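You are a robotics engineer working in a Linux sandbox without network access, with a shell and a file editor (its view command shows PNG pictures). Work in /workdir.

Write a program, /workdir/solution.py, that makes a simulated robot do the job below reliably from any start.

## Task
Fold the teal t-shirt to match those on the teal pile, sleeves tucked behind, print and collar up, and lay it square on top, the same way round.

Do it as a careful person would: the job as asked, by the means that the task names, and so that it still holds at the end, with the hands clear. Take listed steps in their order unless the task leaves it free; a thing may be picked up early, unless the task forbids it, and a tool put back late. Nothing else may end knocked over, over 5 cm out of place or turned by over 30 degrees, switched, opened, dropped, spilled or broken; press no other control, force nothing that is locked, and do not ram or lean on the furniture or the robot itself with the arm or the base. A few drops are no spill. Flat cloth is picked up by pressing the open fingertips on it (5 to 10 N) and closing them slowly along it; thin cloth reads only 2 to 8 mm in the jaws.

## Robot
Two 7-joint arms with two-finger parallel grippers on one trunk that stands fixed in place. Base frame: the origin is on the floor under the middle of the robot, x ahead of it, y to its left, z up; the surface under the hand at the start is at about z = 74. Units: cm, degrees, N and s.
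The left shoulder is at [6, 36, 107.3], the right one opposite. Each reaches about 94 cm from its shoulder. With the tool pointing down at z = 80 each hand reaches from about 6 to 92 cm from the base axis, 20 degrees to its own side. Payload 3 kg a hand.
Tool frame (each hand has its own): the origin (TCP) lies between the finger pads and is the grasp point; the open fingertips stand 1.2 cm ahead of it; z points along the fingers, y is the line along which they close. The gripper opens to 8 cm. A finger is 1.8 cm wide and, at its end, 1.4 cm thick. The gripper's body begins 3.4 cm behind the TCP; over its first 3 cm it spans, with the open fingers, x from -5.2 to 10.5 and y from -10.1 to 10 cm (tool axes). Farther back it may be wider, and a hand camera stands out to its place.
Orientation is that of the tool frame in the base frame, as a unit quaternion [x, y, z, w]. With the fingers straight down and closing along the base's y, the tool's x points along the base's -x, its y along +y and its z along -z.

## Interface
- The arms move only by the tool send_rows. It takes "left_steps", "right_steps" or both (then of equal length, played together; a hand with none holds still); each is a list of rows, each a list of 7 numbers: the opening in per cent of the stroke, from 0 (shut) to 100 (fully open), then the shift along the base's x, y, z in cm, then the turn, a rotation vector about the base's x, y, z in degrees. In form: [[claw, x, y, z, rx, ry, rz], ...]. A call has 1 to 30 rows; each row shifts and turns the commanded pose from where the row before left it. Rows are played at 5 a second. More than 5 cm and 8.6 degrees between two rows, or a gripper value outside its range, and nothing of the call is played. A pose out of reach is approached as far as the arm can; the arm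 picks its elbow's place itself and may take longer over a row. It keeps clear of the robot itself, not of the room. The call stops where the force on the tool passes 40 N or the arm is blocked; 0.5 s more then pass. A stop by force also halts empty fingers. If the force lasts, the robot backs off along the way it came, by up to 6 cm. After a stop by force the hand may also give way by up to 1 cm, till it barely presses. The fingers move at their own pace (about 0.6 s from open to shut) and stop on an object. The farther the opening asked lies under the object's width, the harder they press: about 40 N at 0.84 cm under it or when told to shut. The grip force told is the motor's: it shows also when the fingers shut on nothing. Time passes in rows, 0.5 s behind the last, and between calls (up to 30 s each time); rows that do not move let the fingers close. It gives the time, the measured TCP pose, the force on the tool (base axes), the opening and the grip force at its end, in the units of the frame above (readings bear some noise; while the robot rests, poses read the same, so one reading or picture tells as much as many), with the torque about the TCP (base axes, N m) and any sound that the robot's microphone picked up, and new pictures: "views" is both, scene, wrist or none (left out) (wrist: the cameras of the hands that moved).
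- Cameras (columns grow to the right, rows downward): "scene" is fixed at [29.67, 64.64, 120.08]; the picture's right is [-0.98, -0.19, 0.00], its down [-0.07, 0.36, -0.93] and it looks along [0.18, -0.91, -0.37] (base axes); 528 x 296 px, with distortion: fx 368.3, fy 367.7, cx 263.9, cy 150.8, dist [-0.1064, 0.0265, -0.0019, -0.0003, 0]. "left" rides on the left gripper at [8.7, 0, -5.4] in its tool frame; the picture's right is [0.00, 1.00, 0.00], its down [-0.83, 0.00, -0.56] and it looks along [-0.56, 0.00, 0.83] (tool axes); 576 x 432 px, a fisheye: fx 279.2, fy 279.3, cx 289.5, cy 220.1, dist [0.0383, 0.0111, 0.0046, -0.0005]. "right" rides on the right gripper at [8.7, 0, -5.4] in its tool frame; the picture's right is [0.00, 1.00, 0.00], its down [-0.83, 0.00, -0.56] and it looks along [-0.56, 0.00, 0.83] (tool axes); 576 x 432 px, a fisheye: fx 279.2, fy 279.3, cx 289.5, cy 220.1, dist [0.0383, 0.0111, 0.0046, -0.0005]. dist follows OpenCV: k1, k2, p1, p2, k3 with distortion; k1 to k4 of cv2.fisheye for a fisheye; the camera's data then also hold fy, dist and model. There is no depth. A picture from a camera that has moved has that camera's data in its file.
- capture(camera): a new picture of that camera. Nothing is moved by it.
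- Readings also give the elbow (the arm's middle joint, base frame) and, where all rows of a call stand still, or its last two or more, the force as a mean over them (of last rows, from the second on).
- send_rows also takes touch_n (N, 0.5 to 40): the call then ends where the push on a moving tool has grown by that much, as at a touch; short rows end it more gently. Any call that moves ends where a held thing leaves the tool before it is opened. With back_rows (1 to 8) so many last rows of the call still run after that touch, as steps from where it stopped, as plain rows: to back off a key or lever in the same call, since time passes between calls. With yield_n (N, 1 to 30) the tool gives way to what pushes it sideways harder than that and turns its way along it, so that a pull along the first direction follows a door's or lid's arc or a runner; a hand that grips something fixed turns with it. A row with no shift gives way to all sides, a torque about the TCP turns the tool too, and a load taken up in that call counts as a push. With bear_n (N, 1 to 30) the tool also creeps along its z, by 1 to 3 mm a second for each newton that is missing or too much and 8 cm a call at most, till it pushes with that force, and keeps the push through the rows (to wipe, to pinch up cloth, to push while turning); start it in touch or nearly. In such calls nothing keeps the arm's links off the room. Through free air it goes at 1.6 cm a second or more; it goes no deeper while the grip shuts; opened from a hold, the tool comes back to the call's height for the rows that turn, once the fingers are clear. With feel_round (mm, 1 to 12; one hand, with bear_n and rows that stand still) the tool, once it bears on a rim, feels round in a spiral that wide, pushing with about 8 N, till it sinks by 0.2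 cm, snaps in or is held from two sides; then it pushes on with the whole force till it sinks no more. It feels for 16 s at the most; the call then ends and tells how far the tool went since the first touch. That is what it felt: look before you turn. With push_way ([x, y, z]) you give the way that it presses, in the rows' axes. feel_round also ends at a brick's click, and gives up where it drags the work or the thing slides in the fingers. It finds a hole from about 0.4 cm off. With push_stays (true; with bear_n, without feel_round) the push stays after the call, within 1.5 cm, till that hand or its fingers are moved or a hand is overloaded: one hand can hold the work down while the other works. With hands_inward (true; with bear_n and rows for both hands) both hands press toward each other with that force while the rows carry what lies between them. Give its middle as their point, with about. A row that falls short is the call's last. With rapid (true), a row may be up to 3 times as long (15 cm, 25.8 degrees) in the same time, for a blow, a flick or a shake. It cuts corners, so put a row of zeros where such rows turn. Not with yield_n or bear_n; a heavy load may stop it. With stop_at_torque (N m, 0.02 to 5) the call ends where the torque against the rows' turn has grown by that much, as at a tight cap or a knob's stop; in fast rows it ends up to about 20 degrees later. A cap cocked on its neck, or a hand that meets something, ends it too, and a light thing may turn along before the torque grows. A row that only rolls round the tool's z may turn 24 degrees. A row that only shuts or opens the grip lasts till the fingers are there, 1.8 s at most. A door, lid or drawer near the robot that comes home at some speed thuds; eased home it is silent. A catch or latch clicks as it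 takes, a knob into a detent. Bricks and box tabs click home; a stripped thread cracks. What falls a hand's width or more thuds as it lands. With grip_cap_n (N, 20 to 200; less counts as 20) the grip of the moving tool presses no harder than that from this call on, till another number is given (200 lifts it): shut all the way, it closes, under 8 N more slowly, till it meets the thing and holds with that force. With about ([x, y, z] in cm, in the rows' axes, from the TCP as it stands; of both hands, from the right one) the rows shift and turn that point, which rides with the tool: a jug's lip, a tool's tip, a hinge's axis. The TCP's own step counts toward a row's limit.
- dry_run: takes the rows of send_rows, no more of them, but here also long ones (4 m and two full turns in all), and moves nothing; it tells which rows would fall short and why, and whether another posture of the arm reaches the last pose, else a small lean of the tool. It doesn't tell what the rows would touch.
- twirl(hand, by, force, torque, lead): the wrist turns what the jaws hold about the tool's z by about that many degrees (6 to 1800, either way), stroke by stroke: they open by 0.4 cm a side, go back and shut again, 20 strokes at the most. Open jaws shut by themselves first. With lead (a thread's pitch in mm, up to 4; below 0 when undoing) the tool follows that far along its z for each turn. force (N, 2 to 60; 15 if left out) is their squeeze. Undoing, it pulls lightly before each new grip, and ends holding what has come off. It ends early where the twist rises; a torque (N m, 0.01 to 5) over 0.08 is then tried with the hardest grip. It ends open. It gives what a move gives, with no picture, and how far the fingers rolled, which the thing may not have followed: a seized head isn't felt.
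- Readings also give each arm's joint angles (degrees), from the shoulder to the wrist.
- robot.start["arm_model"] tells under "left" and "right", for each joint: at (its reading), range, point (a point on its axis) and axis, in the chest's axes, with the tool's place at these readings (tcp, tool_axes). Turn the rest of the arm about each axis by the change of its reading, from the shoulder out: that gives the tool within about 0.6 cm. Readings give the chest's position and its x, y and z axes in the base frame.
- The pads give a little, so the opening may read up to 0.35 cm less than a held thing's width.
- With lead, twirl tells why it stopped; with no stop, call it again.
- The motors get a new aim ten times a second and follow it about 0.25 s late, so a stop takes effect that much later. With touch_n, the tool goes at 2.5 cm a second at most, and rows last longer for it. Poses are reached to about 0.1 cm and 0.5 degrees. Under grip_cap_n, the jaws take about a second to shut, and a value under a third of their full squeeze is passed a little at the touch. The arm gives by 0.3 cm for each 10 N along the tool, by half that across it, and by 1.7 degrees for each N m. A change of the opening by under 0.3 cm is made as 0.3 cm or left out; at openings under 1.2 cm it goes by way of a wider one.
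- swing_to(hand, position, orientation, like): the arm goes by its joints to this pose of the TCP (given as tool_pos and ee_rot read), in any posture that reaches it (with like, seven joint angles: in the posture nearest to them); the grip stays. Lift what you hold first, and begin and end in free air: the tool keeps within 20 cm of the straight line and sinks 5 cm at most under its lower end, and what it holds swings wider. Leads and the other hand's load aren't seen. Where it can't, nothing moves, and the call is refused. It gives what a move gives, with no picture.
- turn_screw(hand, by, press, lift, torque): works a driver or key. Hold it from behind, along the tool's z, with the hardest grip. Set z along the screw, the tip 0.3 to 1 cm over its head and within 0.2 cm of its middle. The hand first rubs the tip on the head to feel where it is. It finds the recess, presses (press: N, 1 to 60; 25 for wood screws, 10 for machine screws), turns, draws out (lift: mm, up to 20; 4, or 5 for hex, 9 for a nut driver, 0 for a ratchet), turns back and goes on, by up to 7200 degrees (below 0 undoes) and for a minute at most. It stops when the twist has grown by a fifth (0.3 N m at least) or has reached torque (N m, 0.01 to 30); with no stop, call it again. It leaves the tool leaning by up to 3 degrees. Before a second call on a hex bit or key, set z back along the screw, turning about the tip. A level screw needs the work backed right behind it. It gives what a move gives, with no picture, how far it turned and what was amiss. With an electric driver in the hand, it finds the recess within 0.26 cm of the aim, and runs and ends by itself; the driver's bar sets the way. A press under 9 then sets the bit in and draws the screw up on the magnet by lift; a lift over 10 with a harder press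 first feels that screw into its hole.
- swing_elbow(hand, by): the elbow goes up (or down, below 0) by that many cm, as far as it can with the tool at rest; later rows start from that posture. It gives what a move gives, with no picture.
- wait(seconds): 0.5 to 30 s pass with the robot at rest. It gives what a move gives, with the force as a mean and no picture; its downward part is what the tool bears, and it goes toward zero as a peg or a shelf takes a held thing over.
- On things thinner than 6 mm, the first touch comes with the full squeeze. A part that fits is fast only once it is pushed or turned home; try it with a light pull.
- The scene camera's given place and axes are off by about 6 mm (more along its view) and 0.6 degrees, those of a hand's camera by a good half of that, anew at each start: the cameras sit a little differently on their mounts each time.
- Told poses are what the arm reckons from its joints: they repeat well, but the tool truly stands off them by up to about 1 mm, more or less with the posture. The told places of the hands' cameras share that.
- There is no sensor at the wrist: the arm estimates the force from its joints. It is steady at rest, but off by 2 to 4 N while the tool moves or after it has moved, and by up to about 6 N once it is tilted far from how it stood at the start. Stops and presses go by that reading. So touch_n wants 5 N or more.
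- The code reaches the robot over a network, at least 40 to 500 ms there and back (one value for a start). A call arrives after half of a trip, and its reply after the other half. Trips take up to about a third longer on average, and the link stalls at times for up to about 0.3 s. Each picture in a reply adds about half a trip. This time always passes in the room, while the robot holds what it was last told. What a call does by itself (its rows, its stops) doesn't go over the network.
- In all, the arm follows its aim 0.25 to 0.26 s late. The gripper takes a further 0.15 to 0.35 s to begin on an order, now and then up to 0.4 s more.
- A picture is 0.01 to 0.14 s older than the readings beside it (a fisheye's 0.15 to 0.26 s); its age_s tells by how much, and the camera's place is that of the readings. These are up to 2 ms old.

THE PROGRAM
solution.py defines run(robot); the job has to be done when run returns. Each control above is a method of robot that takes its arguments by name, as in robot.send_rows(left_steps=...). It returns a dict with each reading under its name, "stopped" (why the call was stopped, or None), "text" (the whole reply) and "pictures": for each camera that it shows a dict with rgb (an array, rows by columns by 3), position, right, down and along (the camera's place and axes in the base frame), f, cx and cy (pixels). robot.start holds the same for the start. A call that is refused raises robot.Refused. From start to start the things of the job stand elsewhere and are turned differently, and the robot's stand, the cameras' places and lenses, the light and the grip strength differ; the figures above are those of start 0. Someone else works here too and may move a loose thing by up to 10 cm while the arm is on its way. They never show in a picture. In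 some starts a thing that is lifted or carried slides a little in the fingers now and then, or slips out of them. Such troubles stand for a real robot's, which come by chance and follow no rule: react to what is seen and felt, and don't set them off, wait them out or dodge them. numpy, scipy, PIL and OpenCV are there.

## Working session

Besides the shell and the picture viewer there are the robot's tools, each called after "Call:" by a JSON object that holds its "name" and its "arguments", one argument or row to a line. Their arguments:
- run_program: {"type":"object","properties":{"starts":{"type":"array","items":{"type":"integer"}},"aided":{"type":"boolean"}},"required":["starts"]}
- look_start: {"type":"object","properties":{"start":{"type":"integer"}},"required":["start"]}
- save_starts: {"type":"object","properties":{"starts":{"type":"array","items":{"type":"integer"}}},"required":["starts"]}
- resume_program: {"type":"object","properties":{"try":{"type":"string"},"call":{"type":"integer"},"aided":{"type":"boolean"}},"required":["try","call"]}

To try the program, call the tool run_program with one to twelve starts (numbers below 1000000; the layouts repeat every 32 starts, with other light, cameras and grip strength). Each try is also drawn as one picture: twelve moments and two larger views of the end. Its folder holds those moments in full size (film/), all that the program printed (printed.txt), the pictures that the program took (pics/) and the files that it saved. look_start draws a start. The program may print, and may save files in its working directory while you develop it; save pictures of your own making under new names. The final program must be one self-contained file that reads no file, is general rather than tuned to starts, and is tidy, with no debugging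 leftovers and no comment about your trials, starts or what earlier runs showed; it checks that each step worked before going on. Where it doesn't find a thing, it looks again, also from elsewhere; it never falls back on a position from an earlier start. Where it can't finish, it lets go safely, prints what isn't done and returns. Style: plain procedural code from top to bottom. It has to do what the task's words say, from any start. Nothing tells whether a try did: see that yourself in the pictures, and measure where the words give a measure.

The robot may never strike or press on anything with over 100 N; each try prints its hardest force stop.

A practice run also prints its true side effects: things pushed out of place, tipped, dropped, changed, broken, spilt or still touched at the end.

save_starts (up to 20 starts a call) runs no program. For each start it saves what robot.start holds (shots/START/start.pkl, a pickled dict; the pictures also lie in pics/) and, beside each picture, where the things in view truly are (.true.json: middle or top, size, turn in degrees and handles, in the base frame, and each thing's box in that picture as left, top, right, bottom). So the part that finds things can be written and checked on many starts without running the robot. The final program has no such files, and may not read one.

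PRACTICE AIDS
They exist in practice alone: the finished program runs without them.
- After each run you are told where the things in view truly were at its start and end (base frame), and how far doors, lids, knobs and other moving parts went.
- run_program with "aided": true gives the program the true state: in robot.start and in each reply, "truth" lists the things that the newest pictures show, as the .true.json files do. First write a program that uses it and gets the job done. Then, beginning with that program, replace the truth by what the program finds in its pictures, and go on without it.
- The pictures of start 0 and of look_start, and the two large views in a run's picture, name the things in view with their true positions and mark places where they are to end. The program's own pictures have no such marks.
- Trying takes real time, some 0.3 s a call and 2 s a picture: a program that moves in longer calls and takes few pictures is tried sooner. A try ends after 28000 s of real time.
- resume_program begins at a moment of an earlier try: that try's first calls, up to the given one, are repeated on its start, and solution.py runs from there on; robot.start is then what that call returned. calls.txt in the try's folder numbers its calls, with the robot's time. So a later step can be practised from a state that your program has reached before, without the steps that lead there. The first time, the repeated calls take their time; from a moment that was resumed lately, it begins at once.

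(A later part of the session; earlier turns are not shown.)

```bash
cd /workdir/dev; cat main.py
```

```text
"""Folds the teal t-shirt like those on the teal pile and lays it on top.

The shirt lies print down. Its sides are folded in and its hem is folded up to the shoulders.
The packet is turned round on the table, lifted by its crease and laid over the pile from the
far edge to the near one, which brings the print and the collar up.

A pose is [x, y, z of the fingertips, yaw, pitch, roll, opening], in cm and degrees.
A frame lies on a garment: u runs from its hem or crease towards the collar, v to the left.
"""
import cv2
import numpy as np
from scipy.spatial import cKDTree
from scipy.spatial.transform import Rotation

TABLE = 74.0
FINGERTIP = 1.2
HANDS = ('left', 'right')
SIDE = {'left': 1, 'right': -1}
DOWN = Rotation.from_quat([0, 1, 0, 0])
LOOKOUT = {'left': np.array([46., 12, 119, 0, 15, 0, 8]), 'right': np.array([46., -32, 116, 0, 15, 0, 8])}
CELL = 0.15
GRID = np.stack(np.meshgrid(np.arange(8, 100, CELL), np.arange(-76, 52, CELL)), -1)
V = dict(force=10, un=2.2, du=-0.5, near=(3., 0.6, 0.3), far=(3., 0.3, 0.3), fn=0.1, ff=0.7, k=0.85, zn=0.9, zf=1.5, roll=22, open=2.0, sweep=2.0, maxroll=6,
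         hin=1.7, hyaw=90, hp=30, hem=(3.5, 0.7, 0.5), hc=0.8, hz=2.6, hk=0.75, hopen=2.5, hsweep=1.0, hroll=0, tf=9, extra=1.0,
         cin=1.7, crease=(4., 1.0, 0.7), cend=2.5, over=1.5, cz=1.6, copen=2.4, csweep=2.5, croll=0)

readings = {}
aim = {}


class Trouble(Exception):
    """A step did not work."""


# ---------------------------------------------------------------- moving

def attitude(pose):
    return Rotation.from_euler('ZYX', pose[3:6], degrees=True) * DOWN


def tcp(pose):
    return pose[:3] - attitude(pose).apply([0, 0, FINGERTIP])


def changed(pose, shift=(0, 0, 0), opening=None):
    return np.r_[pose[:3] + shift, pose[3:6], pose[6] if opening is None else opening]


def note(reply):
    """Keeps the readings of a reply and the poses that they give."""
    readings.update(reply)
    for hand in HANDS:
        turn = Rotation.from_quat(readings[hand + '_ee_rot'])
        angles = (turn * DOWN.inv()).as_euler('ZYX', degrees=True)
        old = aim.get(hand, LOOKOUT[hand])
        angles[0] = old[3] + (angles[0] - old[3] + 180) % 360 - 180
        aim[hand] = np.r_[readings[hand + '_tool_pos'] + turn.apply([0, 0, FINGERTIP]), angles, old[6]]
    if reply.get('stopped'):
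        raise Trouble(reply['stopped'])
    return reply.get('pictures')


CHUNK = 30
def play(robot, paths, views=None, **options):
    """Sends one row for each pose of the hands' paths."""
    count = len(next(iter(paths.values())))
    for first in range(0, count, CHUNK):
        for hand, path in paths.items():
            rows = options[hand + '_steps'] = []
            for pose in path[first:first + CHUNK]:
                turn = (attitude(pose) * attitude(aim[hand]).inv()).as_rotvec(degrees=True)
                rows.append(np.r_[np.clip(pose[6] * 12.5, 0, 100), tcp(pose) - tcp(aim[hand]), turn].tolist())
                aim[hand] = pose
        if views and first + CHUNK >= count:
            options['views'] = views
        pictures = note(robot.send_rows(**options))
    return pictures


def move(robot, plans, step=4.0, views=None):
    """Takes the hands together through their lists of poses, along straight lines."""
    paths = {hand: [aim[hand]] for hand in plans}
    for goals in zip(*plans.values()):
        legs = [(path, path[-1], goal) for path, goal in zip(paths.values(), goals)]
        count = 1 + int(max(max(np.linalg.norm(tcp(b) - tcp(a)) / step, np.linalg.norm((b - a)[3:6]) / 7) for _, a, b in legs))
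        for path, a, b in legs:
            path += [changed(a + (b - a) * k / count, opening=b[6]) for k in range(1, count + 1)]
    pictures = play(robot, {hand: path[1:] for hand, path in paths.items()}, views)
    for hand, path in paths.items():
        if np.linalg.norm(aim[hand][:3] - path[-1][:3]) > 1.5:
            raise Trouble('the %s hand fell short of its goal' % hand)
    return pictures


def take_posture(robot, hand, pose, joints):
    aim[hand] = pose
    note(robot.swing_to(hand=hand, position=tcp(pose).tolist(), orientation=attitude(pose).as_quat().tolist(), like=joints))


def arc(start, end, rise, count):
    """Half an ellipse from one pose to another; a rise of 1 makes it a half circle."""
    path = []
    for t in np.linspace(0, np.pi, count + 1)[1:]:
        pose = start + (end - start) * (1 - np.cos(t)) / 2
        pose[2] = start[2] + (end - start)[2] * t / np.pi + rise * np.linalg.norm((end - start)[:2]) / 2 * np.sin(t)
        path.append(pose)
    return path


def stretch(hand, pose):
    """The distance from shoulder to wrist that a pose needs; the arm spans 21 to 71 cm."""
    along = attitude(pose).apply([0, 0, 1])
    d = tcp(pose) - 20.7 * along - [6, 36 * SIDE[hand], 107.3]
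    return np.hypot(d @ along, np.linalg.norm(np.cross(d, along)) - 8.8)


# ---------------------------------------------------------------- seeing

def axes(angle):
    c, s = np.cos(np.radians(angle)), np.sin(np.radians(angle))
    return np.array([[c, s], [-s, c]])


def way(frame, u, v):
    return np.r_[np.array([u, v]) @ axes(frame['angle']), 0]


def at(frame, u, v, z):
    return np.r_[frame['origin'], z] + way(frame, u, v)


def middle(frame, z=0):
    return at(frame, frame['length'] / 2, 0, z)


def local(frame, points):
    return (points[..., :2] - frame['origin']) @ axes(frame['angle']).T


def cells(points):
    return np.round((points[..., :2] - GRID[0, 0]) / CELL).astype(np.int32)


def inside(outline):
    return cv2.fillPoly(np.zeros(GRID.shape[:2], np.uint8), [cells(outline)], 1) > 0


def top_view(picture, z, grid=GRID):
    """What a hand's camera shows at the grid's points on the level z."""
    d = np.dstack([grid, np.full(grid.shape[:2], z)]) - picture['position']
    x, y = d @ picture['right'], d @ picture['down']
    r = np.hypot(x, y) + 1e-9
    t = np.arctan2(r, d @ picture['along'])
    scale = t * np.polyval([*picture['dist'][::-1], 1], t * t) / r
    columns, rows = picture['cx'] + picture['f'] * x * scale, picture['cy'] + picture['fy'] * y * scale
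    smooth = cv2.GaussianBlur(picture['rgb'].astype(np.float32), (0, 0), 0.7)
    return cv2.remap(smooth, columns.astype(np.float32), rows.astype(np.float32), cv2.INTER_LINEAR)


def tealness(image):
    cool = (image[..., 1] + image[..., 2]) / 2
    return (cool - image[..., 0]) / (cool + image[..., 0] + 8)


def teal_outlines(picture, z):
    """The outlines of the teal things that are large enough to be shirts, the largest first."""
    image = top_view(picture, z)
    teal = tealness(image)
    green = (image[..., 1] - image[..., 2]) / (image[..., 1] + image[..., 2] + 8)
    cloth, wood = teal > 0.18, teal < -0.08
    if not cloth.any() or not wood.any():
        return []
    mask = (teal > 0.55 * np.median(teal[cloth]) + 0.45 * np.median(teal[wood])) & (green < np.median(green[cloth]) + 0.1)
    mask = cv2.morphologyEx(mask.astype(np.uint8), cv2.MORPH_OPEN, np.ones((3, 3), np.uint8))
    contours = cv2.findContours(mask, cv2.RETR_EXTERNAL, cv2.CHAIN_APPROX_NONE)[0]
    outlines = [GRID[c[:, 0, 1], c[:, 0, 0]].astype(np.float32) for c in contours]
    return sorted((o for o in outlines if cv2.contourArea(o) > 100), key=cv2.contourArea, reverse=True)


def fit_frame(outline, angle, part=(0.1, 0.8), share=0.5):
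    """Fits a frame to an outline's sides over that part of its length; u runs along the
    right side for a share of 0, along the left one for 1."""
    points = GRID[inside(outline)]
    weights = np.array([share, 1 - share])
    for _ in range(4):
        p = points @ axes(angle).T
        u = p[:, 0].min() + np.ptp(p[:, 0]) * np.linspace(*part, 24)
        cuts = [p[abs(p[:, 0] - a) < CELL, 1] for a in u]
        sides = np.array([[cut.max(), cut.min()] for cut in cuts])
        slopes = np.median(sides[8:] - sides[:-8], axis=0) / (u[8] - u[0])
        angle += np.degrees(np.arctan(slopes @ weights))
    left, right = np.median(sides, axis=0)
    start = np.median([p[abs(p[:, 1] - v) < CELL, 0].min() for v in right + (left - right) * np.linspace(0.1, 0.9, 17)])
    origin = np.array([start, weights @ [left, right]]) @ axes(angle)
    return dict(origin=origin, angle=angle, width=left - right, length=p[:, 0].max() - start, outline=outline)


def shirt_angle(outline):
    """An open shirt is symmetric, and its sleeves lie nearer to the collar than to the hem."""
    p = outline[::4] - GRID[inside(outline)].mean(0)
    tree = cKDTree(p)
    angle = min(range(180), key=lambda a: tree.query((p @ axes(a).T * [1, -1]) @ axes(a))[0].mean())
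    p = p @ axes(angle).T
    return angle if p[np.argmax(abs(p[:, 1])), 0] > 0 else angle - 180


def box_angle(outline, guess):
    return guess + (cv2.minAreaRect(outline)[2] - guess + 45) % 90 - 45


def side_at(frame, u, side):
    p = local(frame, frame['outline'])
    return side * np.max(side * p[abs(p[:, 0] - u) < 0.5, 1])


def find_walls(picture):
    """Where the wood ends: x at the wall behind the table, y at the wall to its right."""
    teal = tealness(top_view(picture, TABLE))
    xs, ys = GRID[0, :, 0], GRID[:, 0, 1]
    ahead = abs(ys - picture['position'][1]) < 12
    wood = teal < 0.7 * np.percentile(teal[ahead][:, (xs > 45) & (xs < 75)], 15)
    back = xs[wood[ahead].mean(0) > 0.4].max()
    return back, ys[wood[:, (xs > back - 22) & (xs < back - 8)].mean(1) > 0.5].min()


def offset_seen(picture, outline, point):
    """How far the cloth round a point of its outline lies from there; None if it is gone."""
    half, search = 40, 20
    i, j = cells(point)
    clear_of_fingers = dict(picture, rgb=picture['rgb'][:int(picture['cy']) + 70])
    teal = tealness(top_view(clear_of_fingers, point[2], GRID[j - half:j + half + 1, i - half:i + half + 1]))
    seen = (teal > 0.15).astype(np.float32) - (teal < -0.05)
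    expected = np.pad(inside(outline), search)[j - half:j + half + 2 * search + 1, i - half:i + half + 2 * search + 1]
    score = cv2.matchTemplate(expected.astype(np.float32) * 2 - 1, seen, cv2.TM_CCORR) / (abs(seen).sum() + 1)
    _, best, _, place = cv2.minMaxLoc(score)
    shift = search - np.array(place)
    return np.r_[shift * CELL, 0] if best > 0.85 and abs(shift).max() < search else None


def look_at_shirt(robot, z, last=None):
    """The outline of the shirt: the one nearest to where it was last, or the largest."""
    for shift in ([0, 0, 0], [-4, -8, 4], [4, 10, 4]):
        outlines = teal_outlines(move(robot, {'left': [changed(LOOKOUT['left'], shift)]}, views='wrist')['left'], z)
        if last is not None:
            outlines = sorted(outlines, key=lambda o: np.linalg.norm(o.mean(0) - last[:2]))
        if outlines and cv2.contourArea(outlines[0]) > 280 and (last is None or np.linalg.norm(outlines[0].mean(0) - last[:2]) < 25):
            return outlines[0]
    raise Trouble('the shirt is not to be seen')


def look_at_pile(robot, point, wall, top):
    """Looks from straight above the pile; gives its frame and the picture."""
    for shift in ([0, 0, 0], [0, 4, 8], [6, 8, 12]):
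        above = np.r_[point[0] + 6, max(point[1], wall + 13), top + 30, 0, 22, 0, 8]
        picture = move(robot, {'right': [changed(above, shift)]}, views='wrist')['right']
        for outline in sorted(teal_outlines(picture, top - 0.8), key=lambda o: o[:, 1].mean())[:1]:
            hull = cv2.convexHull(outline)[:, 0]
            if 280 < cv2.contourArea(hull) < 900:
                return fit_frame(hull, box_angle(hull, 0)), picture
    raise Trouble('the pile is not to be seen')


def pile_height(frame, pictures):
    """The level on which two pictures agree best about the pile's print."""
    u, v = np.meshgrid(np.arange(2, frame['length'] - 4, 0.2), np.arange(-6, 6, 0.2))
    grid = frame['origin'] + np.dstack([u, v]) @ axes(frame['angle'])
    return max(np.arange(TABLE + 1, TABLE + 14, 0.2), key=lambda z: np.corrcoef([tealness(top_view(p, z, grid)).ravel() for p in pictures])[0, 1])


def survey(robot):
    """Finds the walls and the pile, with its height."""
    first = move(robot, {hand: [LOOKOUT[hand]] for hand in HANDS}, views='wrist')['right']
    back, wall = find_walls(first)
    outlines = teal_outlines(first, TABLE + 3)
    point = min((o.mean(0) for o in outlines), key=lambda p: p[1], default=LOOKOUT['right'])
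    pile, above = look_at_pile(robot, point, wall, TABLE + 4)
    aside = move(robot, {'right': [changed(aim['right'], [0, 14, 0])]}, views='wrist')['right']
    top = pile_height(pile, (above, aside)) + 0.3
    move(robot, {'right': [LOOKOUT['right']]})
    return dict(pile, top=top, back=back, wall=wall)


# ---------------------------------------------------------------- holding cloth

def holds(hand):
    return 0.08 < readings[hand + '_grip_width'] < 2


def pinch(robot, poses, outward, steps):
    """Presses the open fingertips down and draws the outer one to the inner one. The hand
    rolls so that the outer finger stays lower by the cloth's step."""
    move(robot, {hand: [changed(pose, [0, 0, 2.5]), changed(pose, [0, 0, 0.7])] for hand, pose in poses.items()}, step=2)
    paths = {}
    for hand, pose in poses.items():
        paths[hand] = [aim[hand]] * 7
        for done in np.minimum(np.arange(1, 8) / 5, 1):
            row = changed(aim[hand], -outward * (pose[6] / 2 - 0.15) * done, pose[6] * (1 - done))
            row[5] += np.clip(roll_for(pose[3], outward, steps[hand], row[6]) - pose[5], -V['maxroll'] / 2, V['maxroll'] / 2)
            paths[hand].append(row)
    play(robot, paths, bear_n=V['force'])


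def roll_for(yaw, outward, step, opening):
    return -np.sign(outward[:2] @ axes(yaw)[1]) * np.degrees(step / (opening + 2.8))


def grasp(robot, outline, spots, outward):
    """Takes the cloth by its edge. A spot is the point on the edge, yaw and pitch, the opening,
    the gap between the edge and the outer finger, and the cloth's step. Gives the offsets at
    which the close look found the spots, or None, with empty hands, if the cloth was moved."""
    poses = {}
    for hand, (point, yaw, pitch, opening, gap, step) in spots.items():
        poses[hand] = np.r_[point + outward * (gap - opening / 2), yaw, pitch, roll_for(yaw, outward, step, opening), opening]
    pictures = move(robot, {hand: [changed(pose, [0, 0, 9]), changed(pose, [0, 0, 4])] for hand, pose in poses.items()}, views='wrist')
    offsets = {hand: offset_seen(pictures[hand], outline, spots[hand][0]) for hand in spots}
    if any(offset is None for offset in offsets.values()):
        return None
    poses = {hand: changed(pose, offsets[hand]) for hand, pose in poses.items()}
    for inward in (0.0, 0.3, 0.8, 1.0):
        poses = {hand: changed(pose, -outward * inward, pose[6] + inward) for hand, pose in poses.items()}
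        pinch(robot, poses, outward, {hand: spots[hand][5] for hand in poses})
        poses = {hand: pose for hand, pose in poses.items() if not holds(hand)}
        if not poses:
            return offsets
        move(robot, {hand: [changed(aim[hand], [0, 0, 2.5])] for hand in poses})
    raise Trouble('the cloth gives no hold')


def release_path(pose, onward, opening, sweep):
    """Opens a little and strokes the upright end of the cloth over with the trailing finger."""
    return [changed(pose, onward * s + [0, 0, z], opening) for s, z in ((0, 0), (0.3, 0), (0.6, 0), (sweep, 0), (sweep + 0.3, 3))]


# ---------------------------------------------------------------- the steps

def fold_side(robot, frame, side, line):
    """Folds whatever lies beyond v = line over it. Tells whether there was something to fold."""
    far, near = HANDS[::side]
    p = local(frame, frame['outline'])
    upper = p[p[:, 0] > frame['length'] * 0.55]
    tip = upper[np.argmax(side * upper[:, 1])]
    edges = {near: (V['un'], side_at(frame, V['un'], side)), far: (tip[0] + V['du'], tip[1])}
    edges = {hand: edge for hand, edge in edges.items() if side * (edge[1] - line) > 2.2}
    if not edges:
        return False
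    outward = way(frame, 0, side)
    spots = {hand: (at(frame, *edge, TABLE + 0.3), frame['angle'], 0, *V['near' if hand == near else 'far']) for hand, edge in edges.items()}
    offsets = grasp(robot, frame['outline'], spots, outward)
    if offsets:
        paths = {}
        for hand in edges:
            slack, height, roll = (V['fn'], V['zn'], 0) if hand == near else (V['ff'], V['zf'] + 0.4 * (side < 0), side * V['roll'])
            end = changed(aim[hand], way(frame, 0, 2 * (line + side * slack - local(frame, aim[hand][:3] - offsets[hand])[1])) + [0, 0, height])
            end[5] = roll
            paths[hand] = arc(aim[hand], end, V['k'], 20)
        play(robot, paths)
        move(robot, {hand: release_path(aim[hand], -outward, V['open'], V['sweep']) for hand in edges}, step=1.2)
    plans = {}
    for hand in edges:
        up = np.r_[aim[hand][:2], TABLE + 14, frame['angle'], 0, 0, 8]
        plans[hand] = [up, changed(up, [4, 0, 5] - outward * 6 if hand == near else [-4, 0, 12] + outward * 22), LOOKOUT[hand]]
    move(robot, plans)
    return True


def fold_sides(robot, pile):
    """Folds both sides in, each measured from the opposite edge. Gives the strip's frame."""
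    outline = look_at_shirt(robot, TABLE + 0.3)
    frame = fit_frame(outline, shirt_angle(outline), (0.05, 0.48))
    width = pile['width'] + 0.3
    for side, part, line in ((1, (0.05, 0.48), (frame['width'] + width) / 2), (-1, (0.1, 0.8), -width)):
        for _ in range(5):
            frame = fit_frame(outline, frame['angle'], part, share=(1 - side) / 2)
            if not fold_side(robot, frame, side, line):
                break
            outline = look_at_shirt(robot, TABLE + 0.5, outline.mean(0))
        else:
            raise Trouble('a side of the shirt does not stay folded')
    return fit_frame(outline, frame['angle'])


def fold_hem(robot, strip, pile):
    """Lays the hem on the shoulders; the hands lean apart so that the arms have room."""
    ahead = way(strip, 1, 0)
    left, right = side_at(strip, 2.5, 1), side_at(strip, 2.5, -1)
    half = max(7.4, (left - right) / 2 - V['hin'])
    spots = {hand: (at(strip, 0, (left + right) / 2 + SIDE[hand] * half, TABLE + 0.6), strip['angle'] + V['hyaw'] * SIDE[hand], V['hp'], *V['hem']) for hand in HANDS}
    for hand, (point, yaw, pitch, opening, _, _) in spots.items():
        take_posture(robot, hand, np.r_[point + way(strip, 6, 7 * SIDE[hand]) + [0, 0, 11], yaw, pitch, 0, opening], [50, 15, 0, 148, 120, 25, 15 if V['hyaw'] > 0 else -160])
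    offsets = grasp(robot, strip['outline'], spots, -ahead)
    if offsets:
        crease = strip['length'] - pile['length'] - V['extra'] - V['hc']
        travel = {hand: 2 * (crease - local(strip, aim[hand][:3] - offsets[hand])[0]) for hand in HANDS}
        tow = at(strip, strip['length'], 0, 0)[0] + 11 - pile['back']
        if tow > 0:
            move(robot, {hand: [changed(aim[hand], [0, 0, 1]), changed(aim[hand], [0, 0, 1] - ahead * tow)] for hand in HANDS}, step=1.2)
        paths = {}
        for hand in HANDS:
            end = changed(aim[hand], ahead * travel[hand])
            end[2], end[5] = TABLE + V['hz'], roll_for(end[3], ahead, 1, 0) / 20.46 * V['hroll']
            paths[hand] = arc(aim[hand], end, V['hk'], 28)
        play(robot, paths)
        move(robot, {hand: release_path(aim[hand], ahead, V['hopen'], V['hsweep']) for hand in HANDS}, step=1.2)
    up = {hand: changed(aim[hand], [0, 2 * SIDE[hand], 10], 8) for hand in HANDS}
    move(robot, {hand: [up[hand], np.r_[54, up[hand][1] + 14 * SIDE[hand], 102, 0, 10, 0, 8], LOOKOUT[hand]] for hand in HANDS})


def turn_packet(robot, packet, goal, angle):
    """Presses the open fingertips on the packet and twists it to that angle and place."""
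    start = np.r_[at(packet, packet['length'] * 0.45, 0, TABLE + 1.6), packet['angle'] - angle, 0, 0, 8]
    take_posture(robot, 'right', changed(start, [0, 0, 14]), [15, 20, 20, 130, 0, 30, 35 - start[3]])
    move(robot, {'right': [changed(start, [0, 0, 1])]})
    play(robot, {'right': [aim['right']] * 7}, bear_n=V['tf'])
    start = aim['right']
    step = np.r_[goal - start[:2], 0, -start[3], 0, 0, 0]
    count = 3 + int(max(abs(step[3]) / 7.5, np.linalg.norm(step[:2]) / 0.8))
    play(robot, {'right': [start + step * k / count for k in range(1, count + 1)]}, bear_n=V['tf'])
    move(robot, {'right': [changed(aim['right'], [0, 0, 2]), changed(aim['right'], [0, 0, 14]), LOOKOUT['right']]})


def over_pile(pile, half, u, z, roll):
    """Both hands' poses with the crease at u over the pile, kept within reach and off the wall."""
    left = np.r_[at(pile, u, half, z), pile['angle'] - 90, -30, roll, 0]
    right = np.r_[at(pile, u, -half, z), pile['angle'] - 90, 0, roll, 0]
    room = right[1] - pile['wall'] - 6
    if room < 4:
        right[3] = -90 + np.clip(pile['angle'], -max(0, 5 * room), max(0, 5 * room))
    aside = np.r_[0, max(0, -room), 0, 0, 0, 0, 0]
    while stretch('right', right + aside) < 21.8 and right[5] > -16:
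        right[5] -= 1
    while stretch('left', left + aside) > 70 and left[4] > -42:
        left[4] -= 1
    while stretch('left', left + aside) > 70:
        aside[1] += 0.3
    return {'left': left + aside, 'right': right + aside}


def lift_packet(robot, packet, pile):
    """Takes the packet by the corners of its crease, which lies far, and lifts it till it hangs."""
    outward = way(packet, -1, 0)
    half = max(7.4, packet['width'] / 2 - V['cin'])
    spots = {hand: (at(packet, 0, -SIDE[hand] * half, TABLE + 1.2), packet['angle'] + 90, -18 * SIDE[hand], *V['crease']) for hand in HANDS}
    for hand, joints in (('left', [10, 30, 20, 120, 0, 30, -65]), ('right', [0, 30, 25, 120, 20, 30, 75])):
        point, yaw, pitch, opening, _, _ = spots[hand]
        take_posture(robot, hand, np.r_[point + [0, 7 * SIDE[hand], 11], yaw, pitch, 0, opening], joints)
    if not grasp(robot, packet['outline'], spots, outward):
        return False
    rise = pile['top'] + packet['length'] + 1 - aim['left'][2]
    turns = np.linspace(0, np.pi / 2, 17)[1:]
    play(robot, {hand: [changed(aim[hand], -outward * 10 * (1 - np.cos(t)) + [0, 0, rise * np.sin(t)]) for t in turns] for hand in HANDS})
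    return True


def lay_packet(robot, packet, pile):
    """Sets the hanging collar on the pile's far edge and draws the crease to its near edge."""
    half = np.linalg.norm((aim['left'] - aim['right'])[:2]) / 2
    top, hanging, far = pile['top'], packet['length'], pile['length'] + V['over']

    def follow(stations, step):
        move(robot, {hand: [poses[hand] for poses in stations] for hand in HANDS}, step)

    follow([over_pile(pile, half, far, top + hanging + 1, 15)], 2.5)
    slope = np.linspace([far - 1, top + hanging - 3, 15], [V['cend'] + 2, top + V['cz'] + 1, V['croll']], 5)
    follow([over_pile(pile, half, *station) for station in (*slope, (V['cend'], top + V['cz'], V['croll']))], 1.5)
    stroke = [over_pile(pile, half, pose[0], pose[2], V['croll']) for pose in release_path(np.r_[V['cend'], 0, top + V['cz'], 0, 0, 0, 0], np.array([-1, 0, 0]), 0, V['csweep'])]
    follow([{hand: changed(poses[hand], opening=V['copen']) for hand in HANDS} for poses in stroke], 1.2)
    left, right = changed(aim['left'], [4, 0, 8], 8), changed(aim['right'], [4, 1, 8], 8)
    move(robot, {'left': [left, changed(left, [4, 18, 8]), LOOKOUT['left']], 'right': [right, changed(right, [4, 7, 8]), LOOKOUT['right']]})


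def do_job(robot):
    pile = survey(robot)
    packet = fold_sides(robot, pile)
    fold_hem(robot, packet, pile)
    outline = look_at_shirt(robot, TABLE + 1.2, at(packet, 0.7 * packet['length'], 0, 0))
    packet = fit_frame(outline, packet['angle'])
    goal = np.array([52, max(-6, middle(pile)[1] + 32)])
    turn_packet(robot, packet, goal, -180)
    outline = look_at_shirt(robot, TABLE + 1.2, goal)
    packet = fit_frame(outline, box_angle(outline, -180))
    pile.update(look_at_pile(robot, middle(pile), pile['wall'], pile['top'])[0])
    if not lift_packet(robot, packet, pile):
        raise Trouble('moved')
    lay_packet(robot, packet, pile)
    look_at_pile(robot, middle(pile), pile['wall'], pile['top'] + 1.5)


def run(robot):
    note(robot.start)
    try:
        do_job(robot)
    except (Trouble, robot.Refused) as trouble:
        print('Not done:', trouble)
```

```bash
cd /workdir/dev; cat hook.py; echo ------; cat air.py; echo ------; cat ids.py | head -30; echo -----; cat v.py; echo ----; cat lg.py; ls /workdir /workdir/tries 2>/dev/null
```

```text
import json, time, os
TAG = ['start']
class Logged:
    def __init__(self, robot):
        self._r = robot; self.start = robot.start; self.Refused = robot.Refused
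        self.n = 0; self.t0 = time.time(); self.f = open('log.jsonl', 'w')
        self.put('start', {}, robot.start)
    def put(self, name, kw, r):
        d = {k: v for k, v in r.items() if k not in ('pictures', 'arm_model')}
        d.update(n=self.n, call=name, tag=TAG[0], wall=round(time.time() - self.t0), kw={k: v for k, v in kw.items() if 'steps' not in k})
        self.f.write(json.dumps(d, default=lambda o: np.asarray(o).tolist()) + '\n'); self.f.flush()
    def __getattr__(self, name):
        def call(**kw):
            r = getattr(self._r, name)(**kw); self.n += 1; self.put(name, kw, r)
            for c, p in (r.get('pictures') or {}).items():
                fn = 'p%03d_%s_%s' % (self.n, TAG[0], c)
                cv2.imwrite(fn + '.png', p['rgb'][:, :, ::-1])
                json.dump({k: v for k, v in p.items() if k != 'rgb'}, open(fn + '.json', 'w'), default=lambda o: np.asarray(o).tolist())
            return r
        return call
def dbg(*a):
    with open('dbg.txt', 'a') as f: print(TAG[0], *a, file=f)
def _fr(f): return ' '.join('%s=%s' % (k[:3], np.round(v, 1)) for k, v in f.items() if np.size(v) < 4)
def _wrap(name, before=None, after=None):
    if name not in globals(): return
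    f = globals()[name]
    def g(*a, **k):
        if before: before(*a, **k)
        r = f(*a, **k)
        if after: after(r, *a, **k)
        return r
    globals()[name] = g
def _tag(t):
    def b(*a, **k): TAG[0] = t
    return b
def _side(robot, frame, side, *a): TAG[0] = 'side1' if side > 0 else 'side2'
_wrap('fold_side', _side)
for _n, _t in (('fold_hem', 'half'), ('turn_packet', 'twist'), ('lift_packet', 'lift'), ('lay_packet', 'lay')): _wrap(_n, _tag(_t))
_wrap('fit_frame', None, lambda r, *a, **k: dbg('frame', _fr(r)))
_wrap('survey', None, lambda r, *a, **k: dbg('survey', _fr(r)))
_wrap('offset_seen', None, lambda r, *a: dbg('offset', None if r is None else r[:2].round(1)))
_wrap('pinch', None, lambda r, robot, poses, *a: dbg('pinch', *['%s%.2f z%.2f' % (h[0], readings[h + '_grip_width'], aim[h][2]) for h in poses]))
_run = run
def run(robot):
    s = start_id(robot)
    if 'V' in globals(): V.update(VARIANTS.get(s, {})); dbg(VARIANTS.get(s, {}))
    (EXPERIMENT if 'EXPERIMENT' in globals() else _run)(Logged(robot))
------
CASES = [((25.6,4.5,2),(43.9,-39.9,11,-59.3)),((37.1,18,-17),(51.9,-34.7,-16,-54.2)),((33.5,-2.5,14.5),(40.5,-34.1,-2,-59.3)),((31.5,5.5,-10),(42.8,-37,-24,-59.3)),
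         ((29.9,0.9,-1),(52,-49.9,10,-64.3)),((34.4,7,-6.5),(50.7,-40.5,25,-59.3)),((25.7,6.4,-2),(38.5,-33,0,-54.2)),((29.4,-1.6,8),(47.7,-47.4,18,-64.3))]
def EXPERIMENT(robot):
    global CHUNK, grasp, TABLE
    CHUNK = 6
    s = start_id(robot)
    note(robot.start)
    def grasp(robot, outline, spots, outward):
        poses = {}
        for hand, (point, yaw, pitch, opening, gap, step) in spots.items():
            poses[hand] = np.r_[point + outward * (gap - opening / 2), yaw, pitch, roll_for(yaw, outward, step, opening), opening]
        move(robot, {h: [changed(p, [0, 0, 9]), changed(p, [0, 0, 4]), changed(p, -outward * 1.5 + [0, 0, 1.0])] for h, p in poses.items()})
        return {h: np.zeros(3) for h in spots}
    def rect(x, y, a, L, W):
        f = dict(origin=np.array([x, y], float), angle=a, length=L, width=W)
        e = np.linspace(0, 1, 100)[:, None]; c = [at(f, *p, 0)[:2] for p in ((0, W / 2), (L, W / 2), (L, -W / 2), (0, -W / 2))]
        f['outline'] = np.vstack([p + (q - p) * e for p, q in zip(c, c[1:] + c[:1])]).astype('f4'); return f
    def pr(robot, paths, views=None, **o):
        if 'bear_n' in o: o.pop('bear_n')
        return _play(robot, paths, None, **o)
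    _play = play; globals()['play'] = pr
    for k in AIR[s]:
        (x, y, a), (px, py, pa, wall) = CASES[k]
        pile = rect(*(np.array([px, py]) - 10.6 * axes(pa)[0]), pa, 21.2, 18.2); pile.update(top=78.6, back=83.5 if k != 1 else 85, wall=wall)
        try:
            TAG[0] = 'case%d' % k
            move(robot, {h: [LOOKOUT[h]] for h in HANDS})
            fold_hem(robot, rect(x, y, a, 43.5, 18.3), pile)
            goal = np.array([52, max(-6, py + 32)])
            turn_packet(robot, rect(*(np.array([min(x, 28), y]) + 22 * axes(a)[0]), a, 22.3, 18.4), goal, -180)
            packet = rect(goal[0] + 10, goal[1], -180, 22.3, 18.4)
            move(robot, {'right': [np.r_[px + 6, max(py, wall + 13), 108, 0, 22, 0, 8]]})
            lift_packet(robot, packet, pile); lay_packet(robot, packet, pile)
        except (Trouble, robot.Refused) as e:
            print(k, TAG[0], str(e)[:200]); break
AIR = {13: [4, 7], 1: [5, 0], 8: [3, 2], 4: [1, 6]}
------
IDS = {0: [50.99, 19.96], 1: [47.14, 21.16], 2: [51.46, 24.91], 3: [62.33, 23.11], 4: [45.14, 26.39], 5: [49.67, 20.78], 6: [59.9, 33.7], 7: [60.82, 22.28], 8: [58.38, 19.93], 9: [47.16, 25.26], 10: [60.87, 23.94], 11: [53.62, 24.35], 12: [49.44, 24.58], 13: [48.59, 20.89], 14: [63.77, 22.3], 15: [46.84, 27.31]}
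def start_id(robot):
    p = robot.start['left_tool_pos']
    return min(IDS, key=lambda s: abs(IDS[s][0]-p[0])+abs(IDS[s][1]-p[1]))
-----
VARIANTS={}
----
import sys,json
from kin import clear
L=[json.loads(l) for l in open('/workdir/runs/'+sys.argv[1]+'/log.jsonl')]
a,b=(int(sys.argv[2]),int(sys.argv[3])) if len(sys.argv)>2 else (0,999)
S={}
for d in L:
    S.update(d)
    if not a<=d['n']<=b: continue
    print(d['n'],d['tag'],d['call'][:5],*[f"| {[round(x,1) for x in d.get(h+'_tool_pos')[:2]]} {d[h+'_tool_pos'][2]} w{d.get(h+'_grip_width')} F{d.get(h+'_wrist_force',[0]*3)[2]} q{[round(x) for x in d.get(h+'_joint angles',[])]}".replace(', ',',') for h in ('left','right') if h+'_tool_pos' in d], *clear(S['left_joint angles'],S['right_joint angles'])[:4], (d.get('stopped') or '')[:90], *[x[:200] for x in d.get('text','').split('\n') if 'short' in x or 'leant' in x])
/workdir:
dev
pics
runs
shots
solution.py
start0
```

```bash
cd /workdir/dev; python3 lg.py 011_start1 | cut -c1-260; echo; cat ../runs/011_start1/printed.txt; ls ../runs | tail -20
```

```text
0 start start | [47.1,21.2] 107.11 w8.0 F0.0 q[12,-19,8,139,3,60,18] | [48.9,-25.8] 104.34 w8.0 F0.0 q[6,-17,7,141,2,56,11] 25.7 5 5 ymin -49 
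1 case5 send_ | [46.3,12.0] 120.14 w8.0 F0.7 q[15,-8,12,107,8,95,26] | [46.2,-32.0] 117.14 w8.0 F1.5 q[3,-18,2,121,2,92,4] 23.3 5 5 ymin -49 
2 half swing | [42.0,21.3] 86.65 w8.0 F0.9 q[10,0,6,156,60,35,46] | [46.2,-32.0] 117.13 w8.0 F2.5 q[3,-18,2,121,2,92,4] 40.4 5 8 ymin -49 
3 half swing | [42.0,21.3] 86.66 w8.0 F-0.6 q[10,0,6,156,60,35,46] | [38.6,-8.7] 86.65 w8.0 F0.6 q[42,3,0,153,87,19,55] 15.3 8 8 ymin -47 
4 half send_ | [37.7,14.7] 76.55 w3.51 F-0.2 q[18,19,14,150,104,21,13] | [35.9,-1.2] 76.61 w3.49 F1.1 q[52,25,0,136,131,15,21] 1.2 8 8 ymin -46 
5 half send_ | [32.7,15.3] 77.65 w3.51 F-1.3 q[20,14,16,157,114,22,8] | [30.9,-0.7] 77.62 w3.49 F-0.8 q[58,22,0,140,142,14,15] 1.0 8 8 ymin -46 
6 half send_ | [36.6,14.9] 85.98 w3.51 F-0.8 q[18,-3,16,161,82,25,41] | [34.8,-1.1] 86.03 w3.49 F-1.5 q[47,8,10,146,107,8,49] 1.1 8 8 ymin -47 
7 half send_ | [46.7,13.7] 90.81 w3.51 F-1.1 q[13,1,12,147,57,33,59] | [44.9,-2.3] 90.88 w3.49 F-0.1 q[40,6,3,142,69,18,76] 1.2 8 8 ymin -48 
8 half send_ | [58.3,12.4] 89.8 w3.51 F0.2 q[11,18,8,125,46,38,66] | [56.6,-3.6] 89.78 w3.49 F-1.0 q[34,19,-2,125,58,28,78] 1.1 8 8 ymin -48 
9 half send_ | [66.8,11.3] 83.59 w3.51 F-0.2 q[11,36,7,105,41,40,68] | [64.9,-4.6] 83.5 w3.49 F2.2 q[30,36,-5,107,57,33,75] 1.1 8 8 ymin -48 
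10 half send_ | [68.5,11.3] 77.65 w3.51 F0.5 q[11,46,7,98,41,39,66] | [66.7,-4.7] 77.64 w3.49 F1.0 q[28,45,-3,100,59,32,72] 1.2 8 8 ymin -49 
11 half send_ | [69.7,11.2] 79.55 w2.51 F-0.3 q[11,45,6,96,40,41,69] | [67.9,-4.8] 79.58 w2.49 F0.3 q[28,44,-4,99,57,34,74] 1.3 8 8 ymin -49 
12 half send_ | [69.8,11.1] 80.65 w2.51 F-1.2 q[11,44,6,96,40,42,69] | [68.0,-4.8] 80.65 w2.49 F0.6 q[28,43,-5,99,56,34,75] 1.2 8 8 ymin -49 
13 half send_ | [66.8,15.8] 93.16 w8.0 F-1.6 q[9,28,3,101,28,59,63] | [65.4,-9.6] 93.15 w8.0 F1.0 q[27,27,-10,105,39,53,71] 9.9 8 8 ymin -49 
14 half send_ | [60.6,21.1] 98.25 w8.0 F0.5 q[8,16,3,110,12,68,40] | [59.9,-14.8] 98.22 w8.0 F2.0 q[26,16,-10,109,19,66,46] 19.8 5 5 ymin -49 
15 half send_ | [54.2,26.6] 103.13 w8.0 F0.1 q[7,-2,4,125,2,67,9] | [54.3,-20.2] 103.14 w8.0 F0.2 q[26,1,-9,122,3,67,15] 24.6 5 5 ymin -49 
16 half send_ | [46.3,11.9] 120.23 w8.0 F0.8 q[15,-8,12,106,8,95,26] | [46.2,-32.0] 117.19 w8.0 F1.2 q[24,-19,-16,121,-3,92,9] 23.3 8 8 ymin -51 
17 twist swing | [46.3,12.0] 120.16 w8.0 F0.9 q[15,-8,12,106,8,95,26] | [59.8,3.4] 90.75 w8.0 F0.4 q[33,31,4,99,-3,50,-136] 5.2 8 5 ymin -48 
18 twist send_ | [46.3,12.0] 120.18 w8.0 F1.5 q[15,-8,12,106,8,95,26] | [59.8,3.3] 77.9 w8.0 F1.3 q[33,44,3,98,-4,37,-135] 10.3 8 5 ymin -48 
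19 twist send_ | [46.3,12.0] 120.17 w8.0 F1.4 q[15,-8,12,106,8,95,26] | [59.8,3.3] 77.88 w8.0 F1.1 q[33,44,3,98,-4,37,-135] 10.3 8 5 ymin -48 
20 twist send_ | [46.3,12.0] 120.17 w8.0 F1.5 q[15,-8,12,106,8,95,26] | [59.9,3.4] 77.87 w8.0 F1.0 q[33,44,3,98,-4,37,-135] 10.3 8 5 ymin -48 
21 twist send_ | [46.3,12.0] 120.16 w8.0 F1.4 q[15,-8,12,106,8,95,26] | [58.0,1.1] 77.87 w8.0 F-0.4 q[41,41,-5,106,6,34,-101] 10.5 8 5 ymin -48 
22 twist send_ | [46.3,12.0] 120.17 w8.0 F1.1 q[15,-8,12,106,8,95,26] | [56.2,-0.9] 77.84 w8.0 F-0.3 q[48,38,-13,111,16,32,-69] 10.9 8 5 ymin -47 
23 twist send_ | [46.3,12.0] 120.17 w8.0 F0.7 q[15,-8,12,106,8,95,26] | [54.5,-3.1] 77.94 w8.0 F0.1 q[55,36,-19,117,24,30,-35] 11.7 8 5 ymin -46 
24 twist send_ | [46.3,12.0] 120.16 w8.0 F0.6 q[15,-8,12,106,8,95,26] | [52.6,-5.3] 77.81 w8.0 F-0.1 q[63,36,-27,122,33,30,-2] 12.5 8 5 ymin -45 
25 twist send_ | [46.3,12.0] 120.17 w8.0 F0.6 q[15,-8,12,106,8,95,26] | [52.0,-6.0] 77.85 w8.0 F0.1 q[65,35,-29,124,36,29,8] 12.8 8 5 ymin -45 
26 twist send_ | [46.3,12.0] 120.17 w8.0 F0.1 q[14,-8,12,106,8,95,26] | [51.4,-8.6] 94.33 w8.0 F0.4 q[77,11,-46,129,13,46,22] 7.9 8 5 ymin -43 
27 twist send_ | [46.3,12.0] 120.17 w8.0 F0.7 q[15,-8,12,106,8,95,26] | [48.0,-24.2] 109.7 w8.0 F-0.1 q[70,-23,-50,128,-13,78,28] 17.2 8 8 ymin -56 
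28 twist send_ | [46.3,11.9] 120.17 w8.0 F0.6 q[15,-8,12,106,8,95,26] | [46.5,-31.3] 116.36 w8.0 F2.6 q[65,-30,-49,121,-16,93,24] 22.7 8 8 ymin -59 stopped in row 3 (right hand): the arm was blocked (forearm on something outside); the com the right forearm lea

5 twist stopped in row 3 (right hand): the arm was blocked (forearm on something outside); the commanded pose is now the measured one
009_start10
009_start11
009_start2
009_start3
009_start4
009_start5
009_start6
009_start7
009_start8
009_start9
010_start0
010_start12
010_start13
010_start2
010_start5
010_start8
011_start1
011_start13
011_start4
011_start8
```

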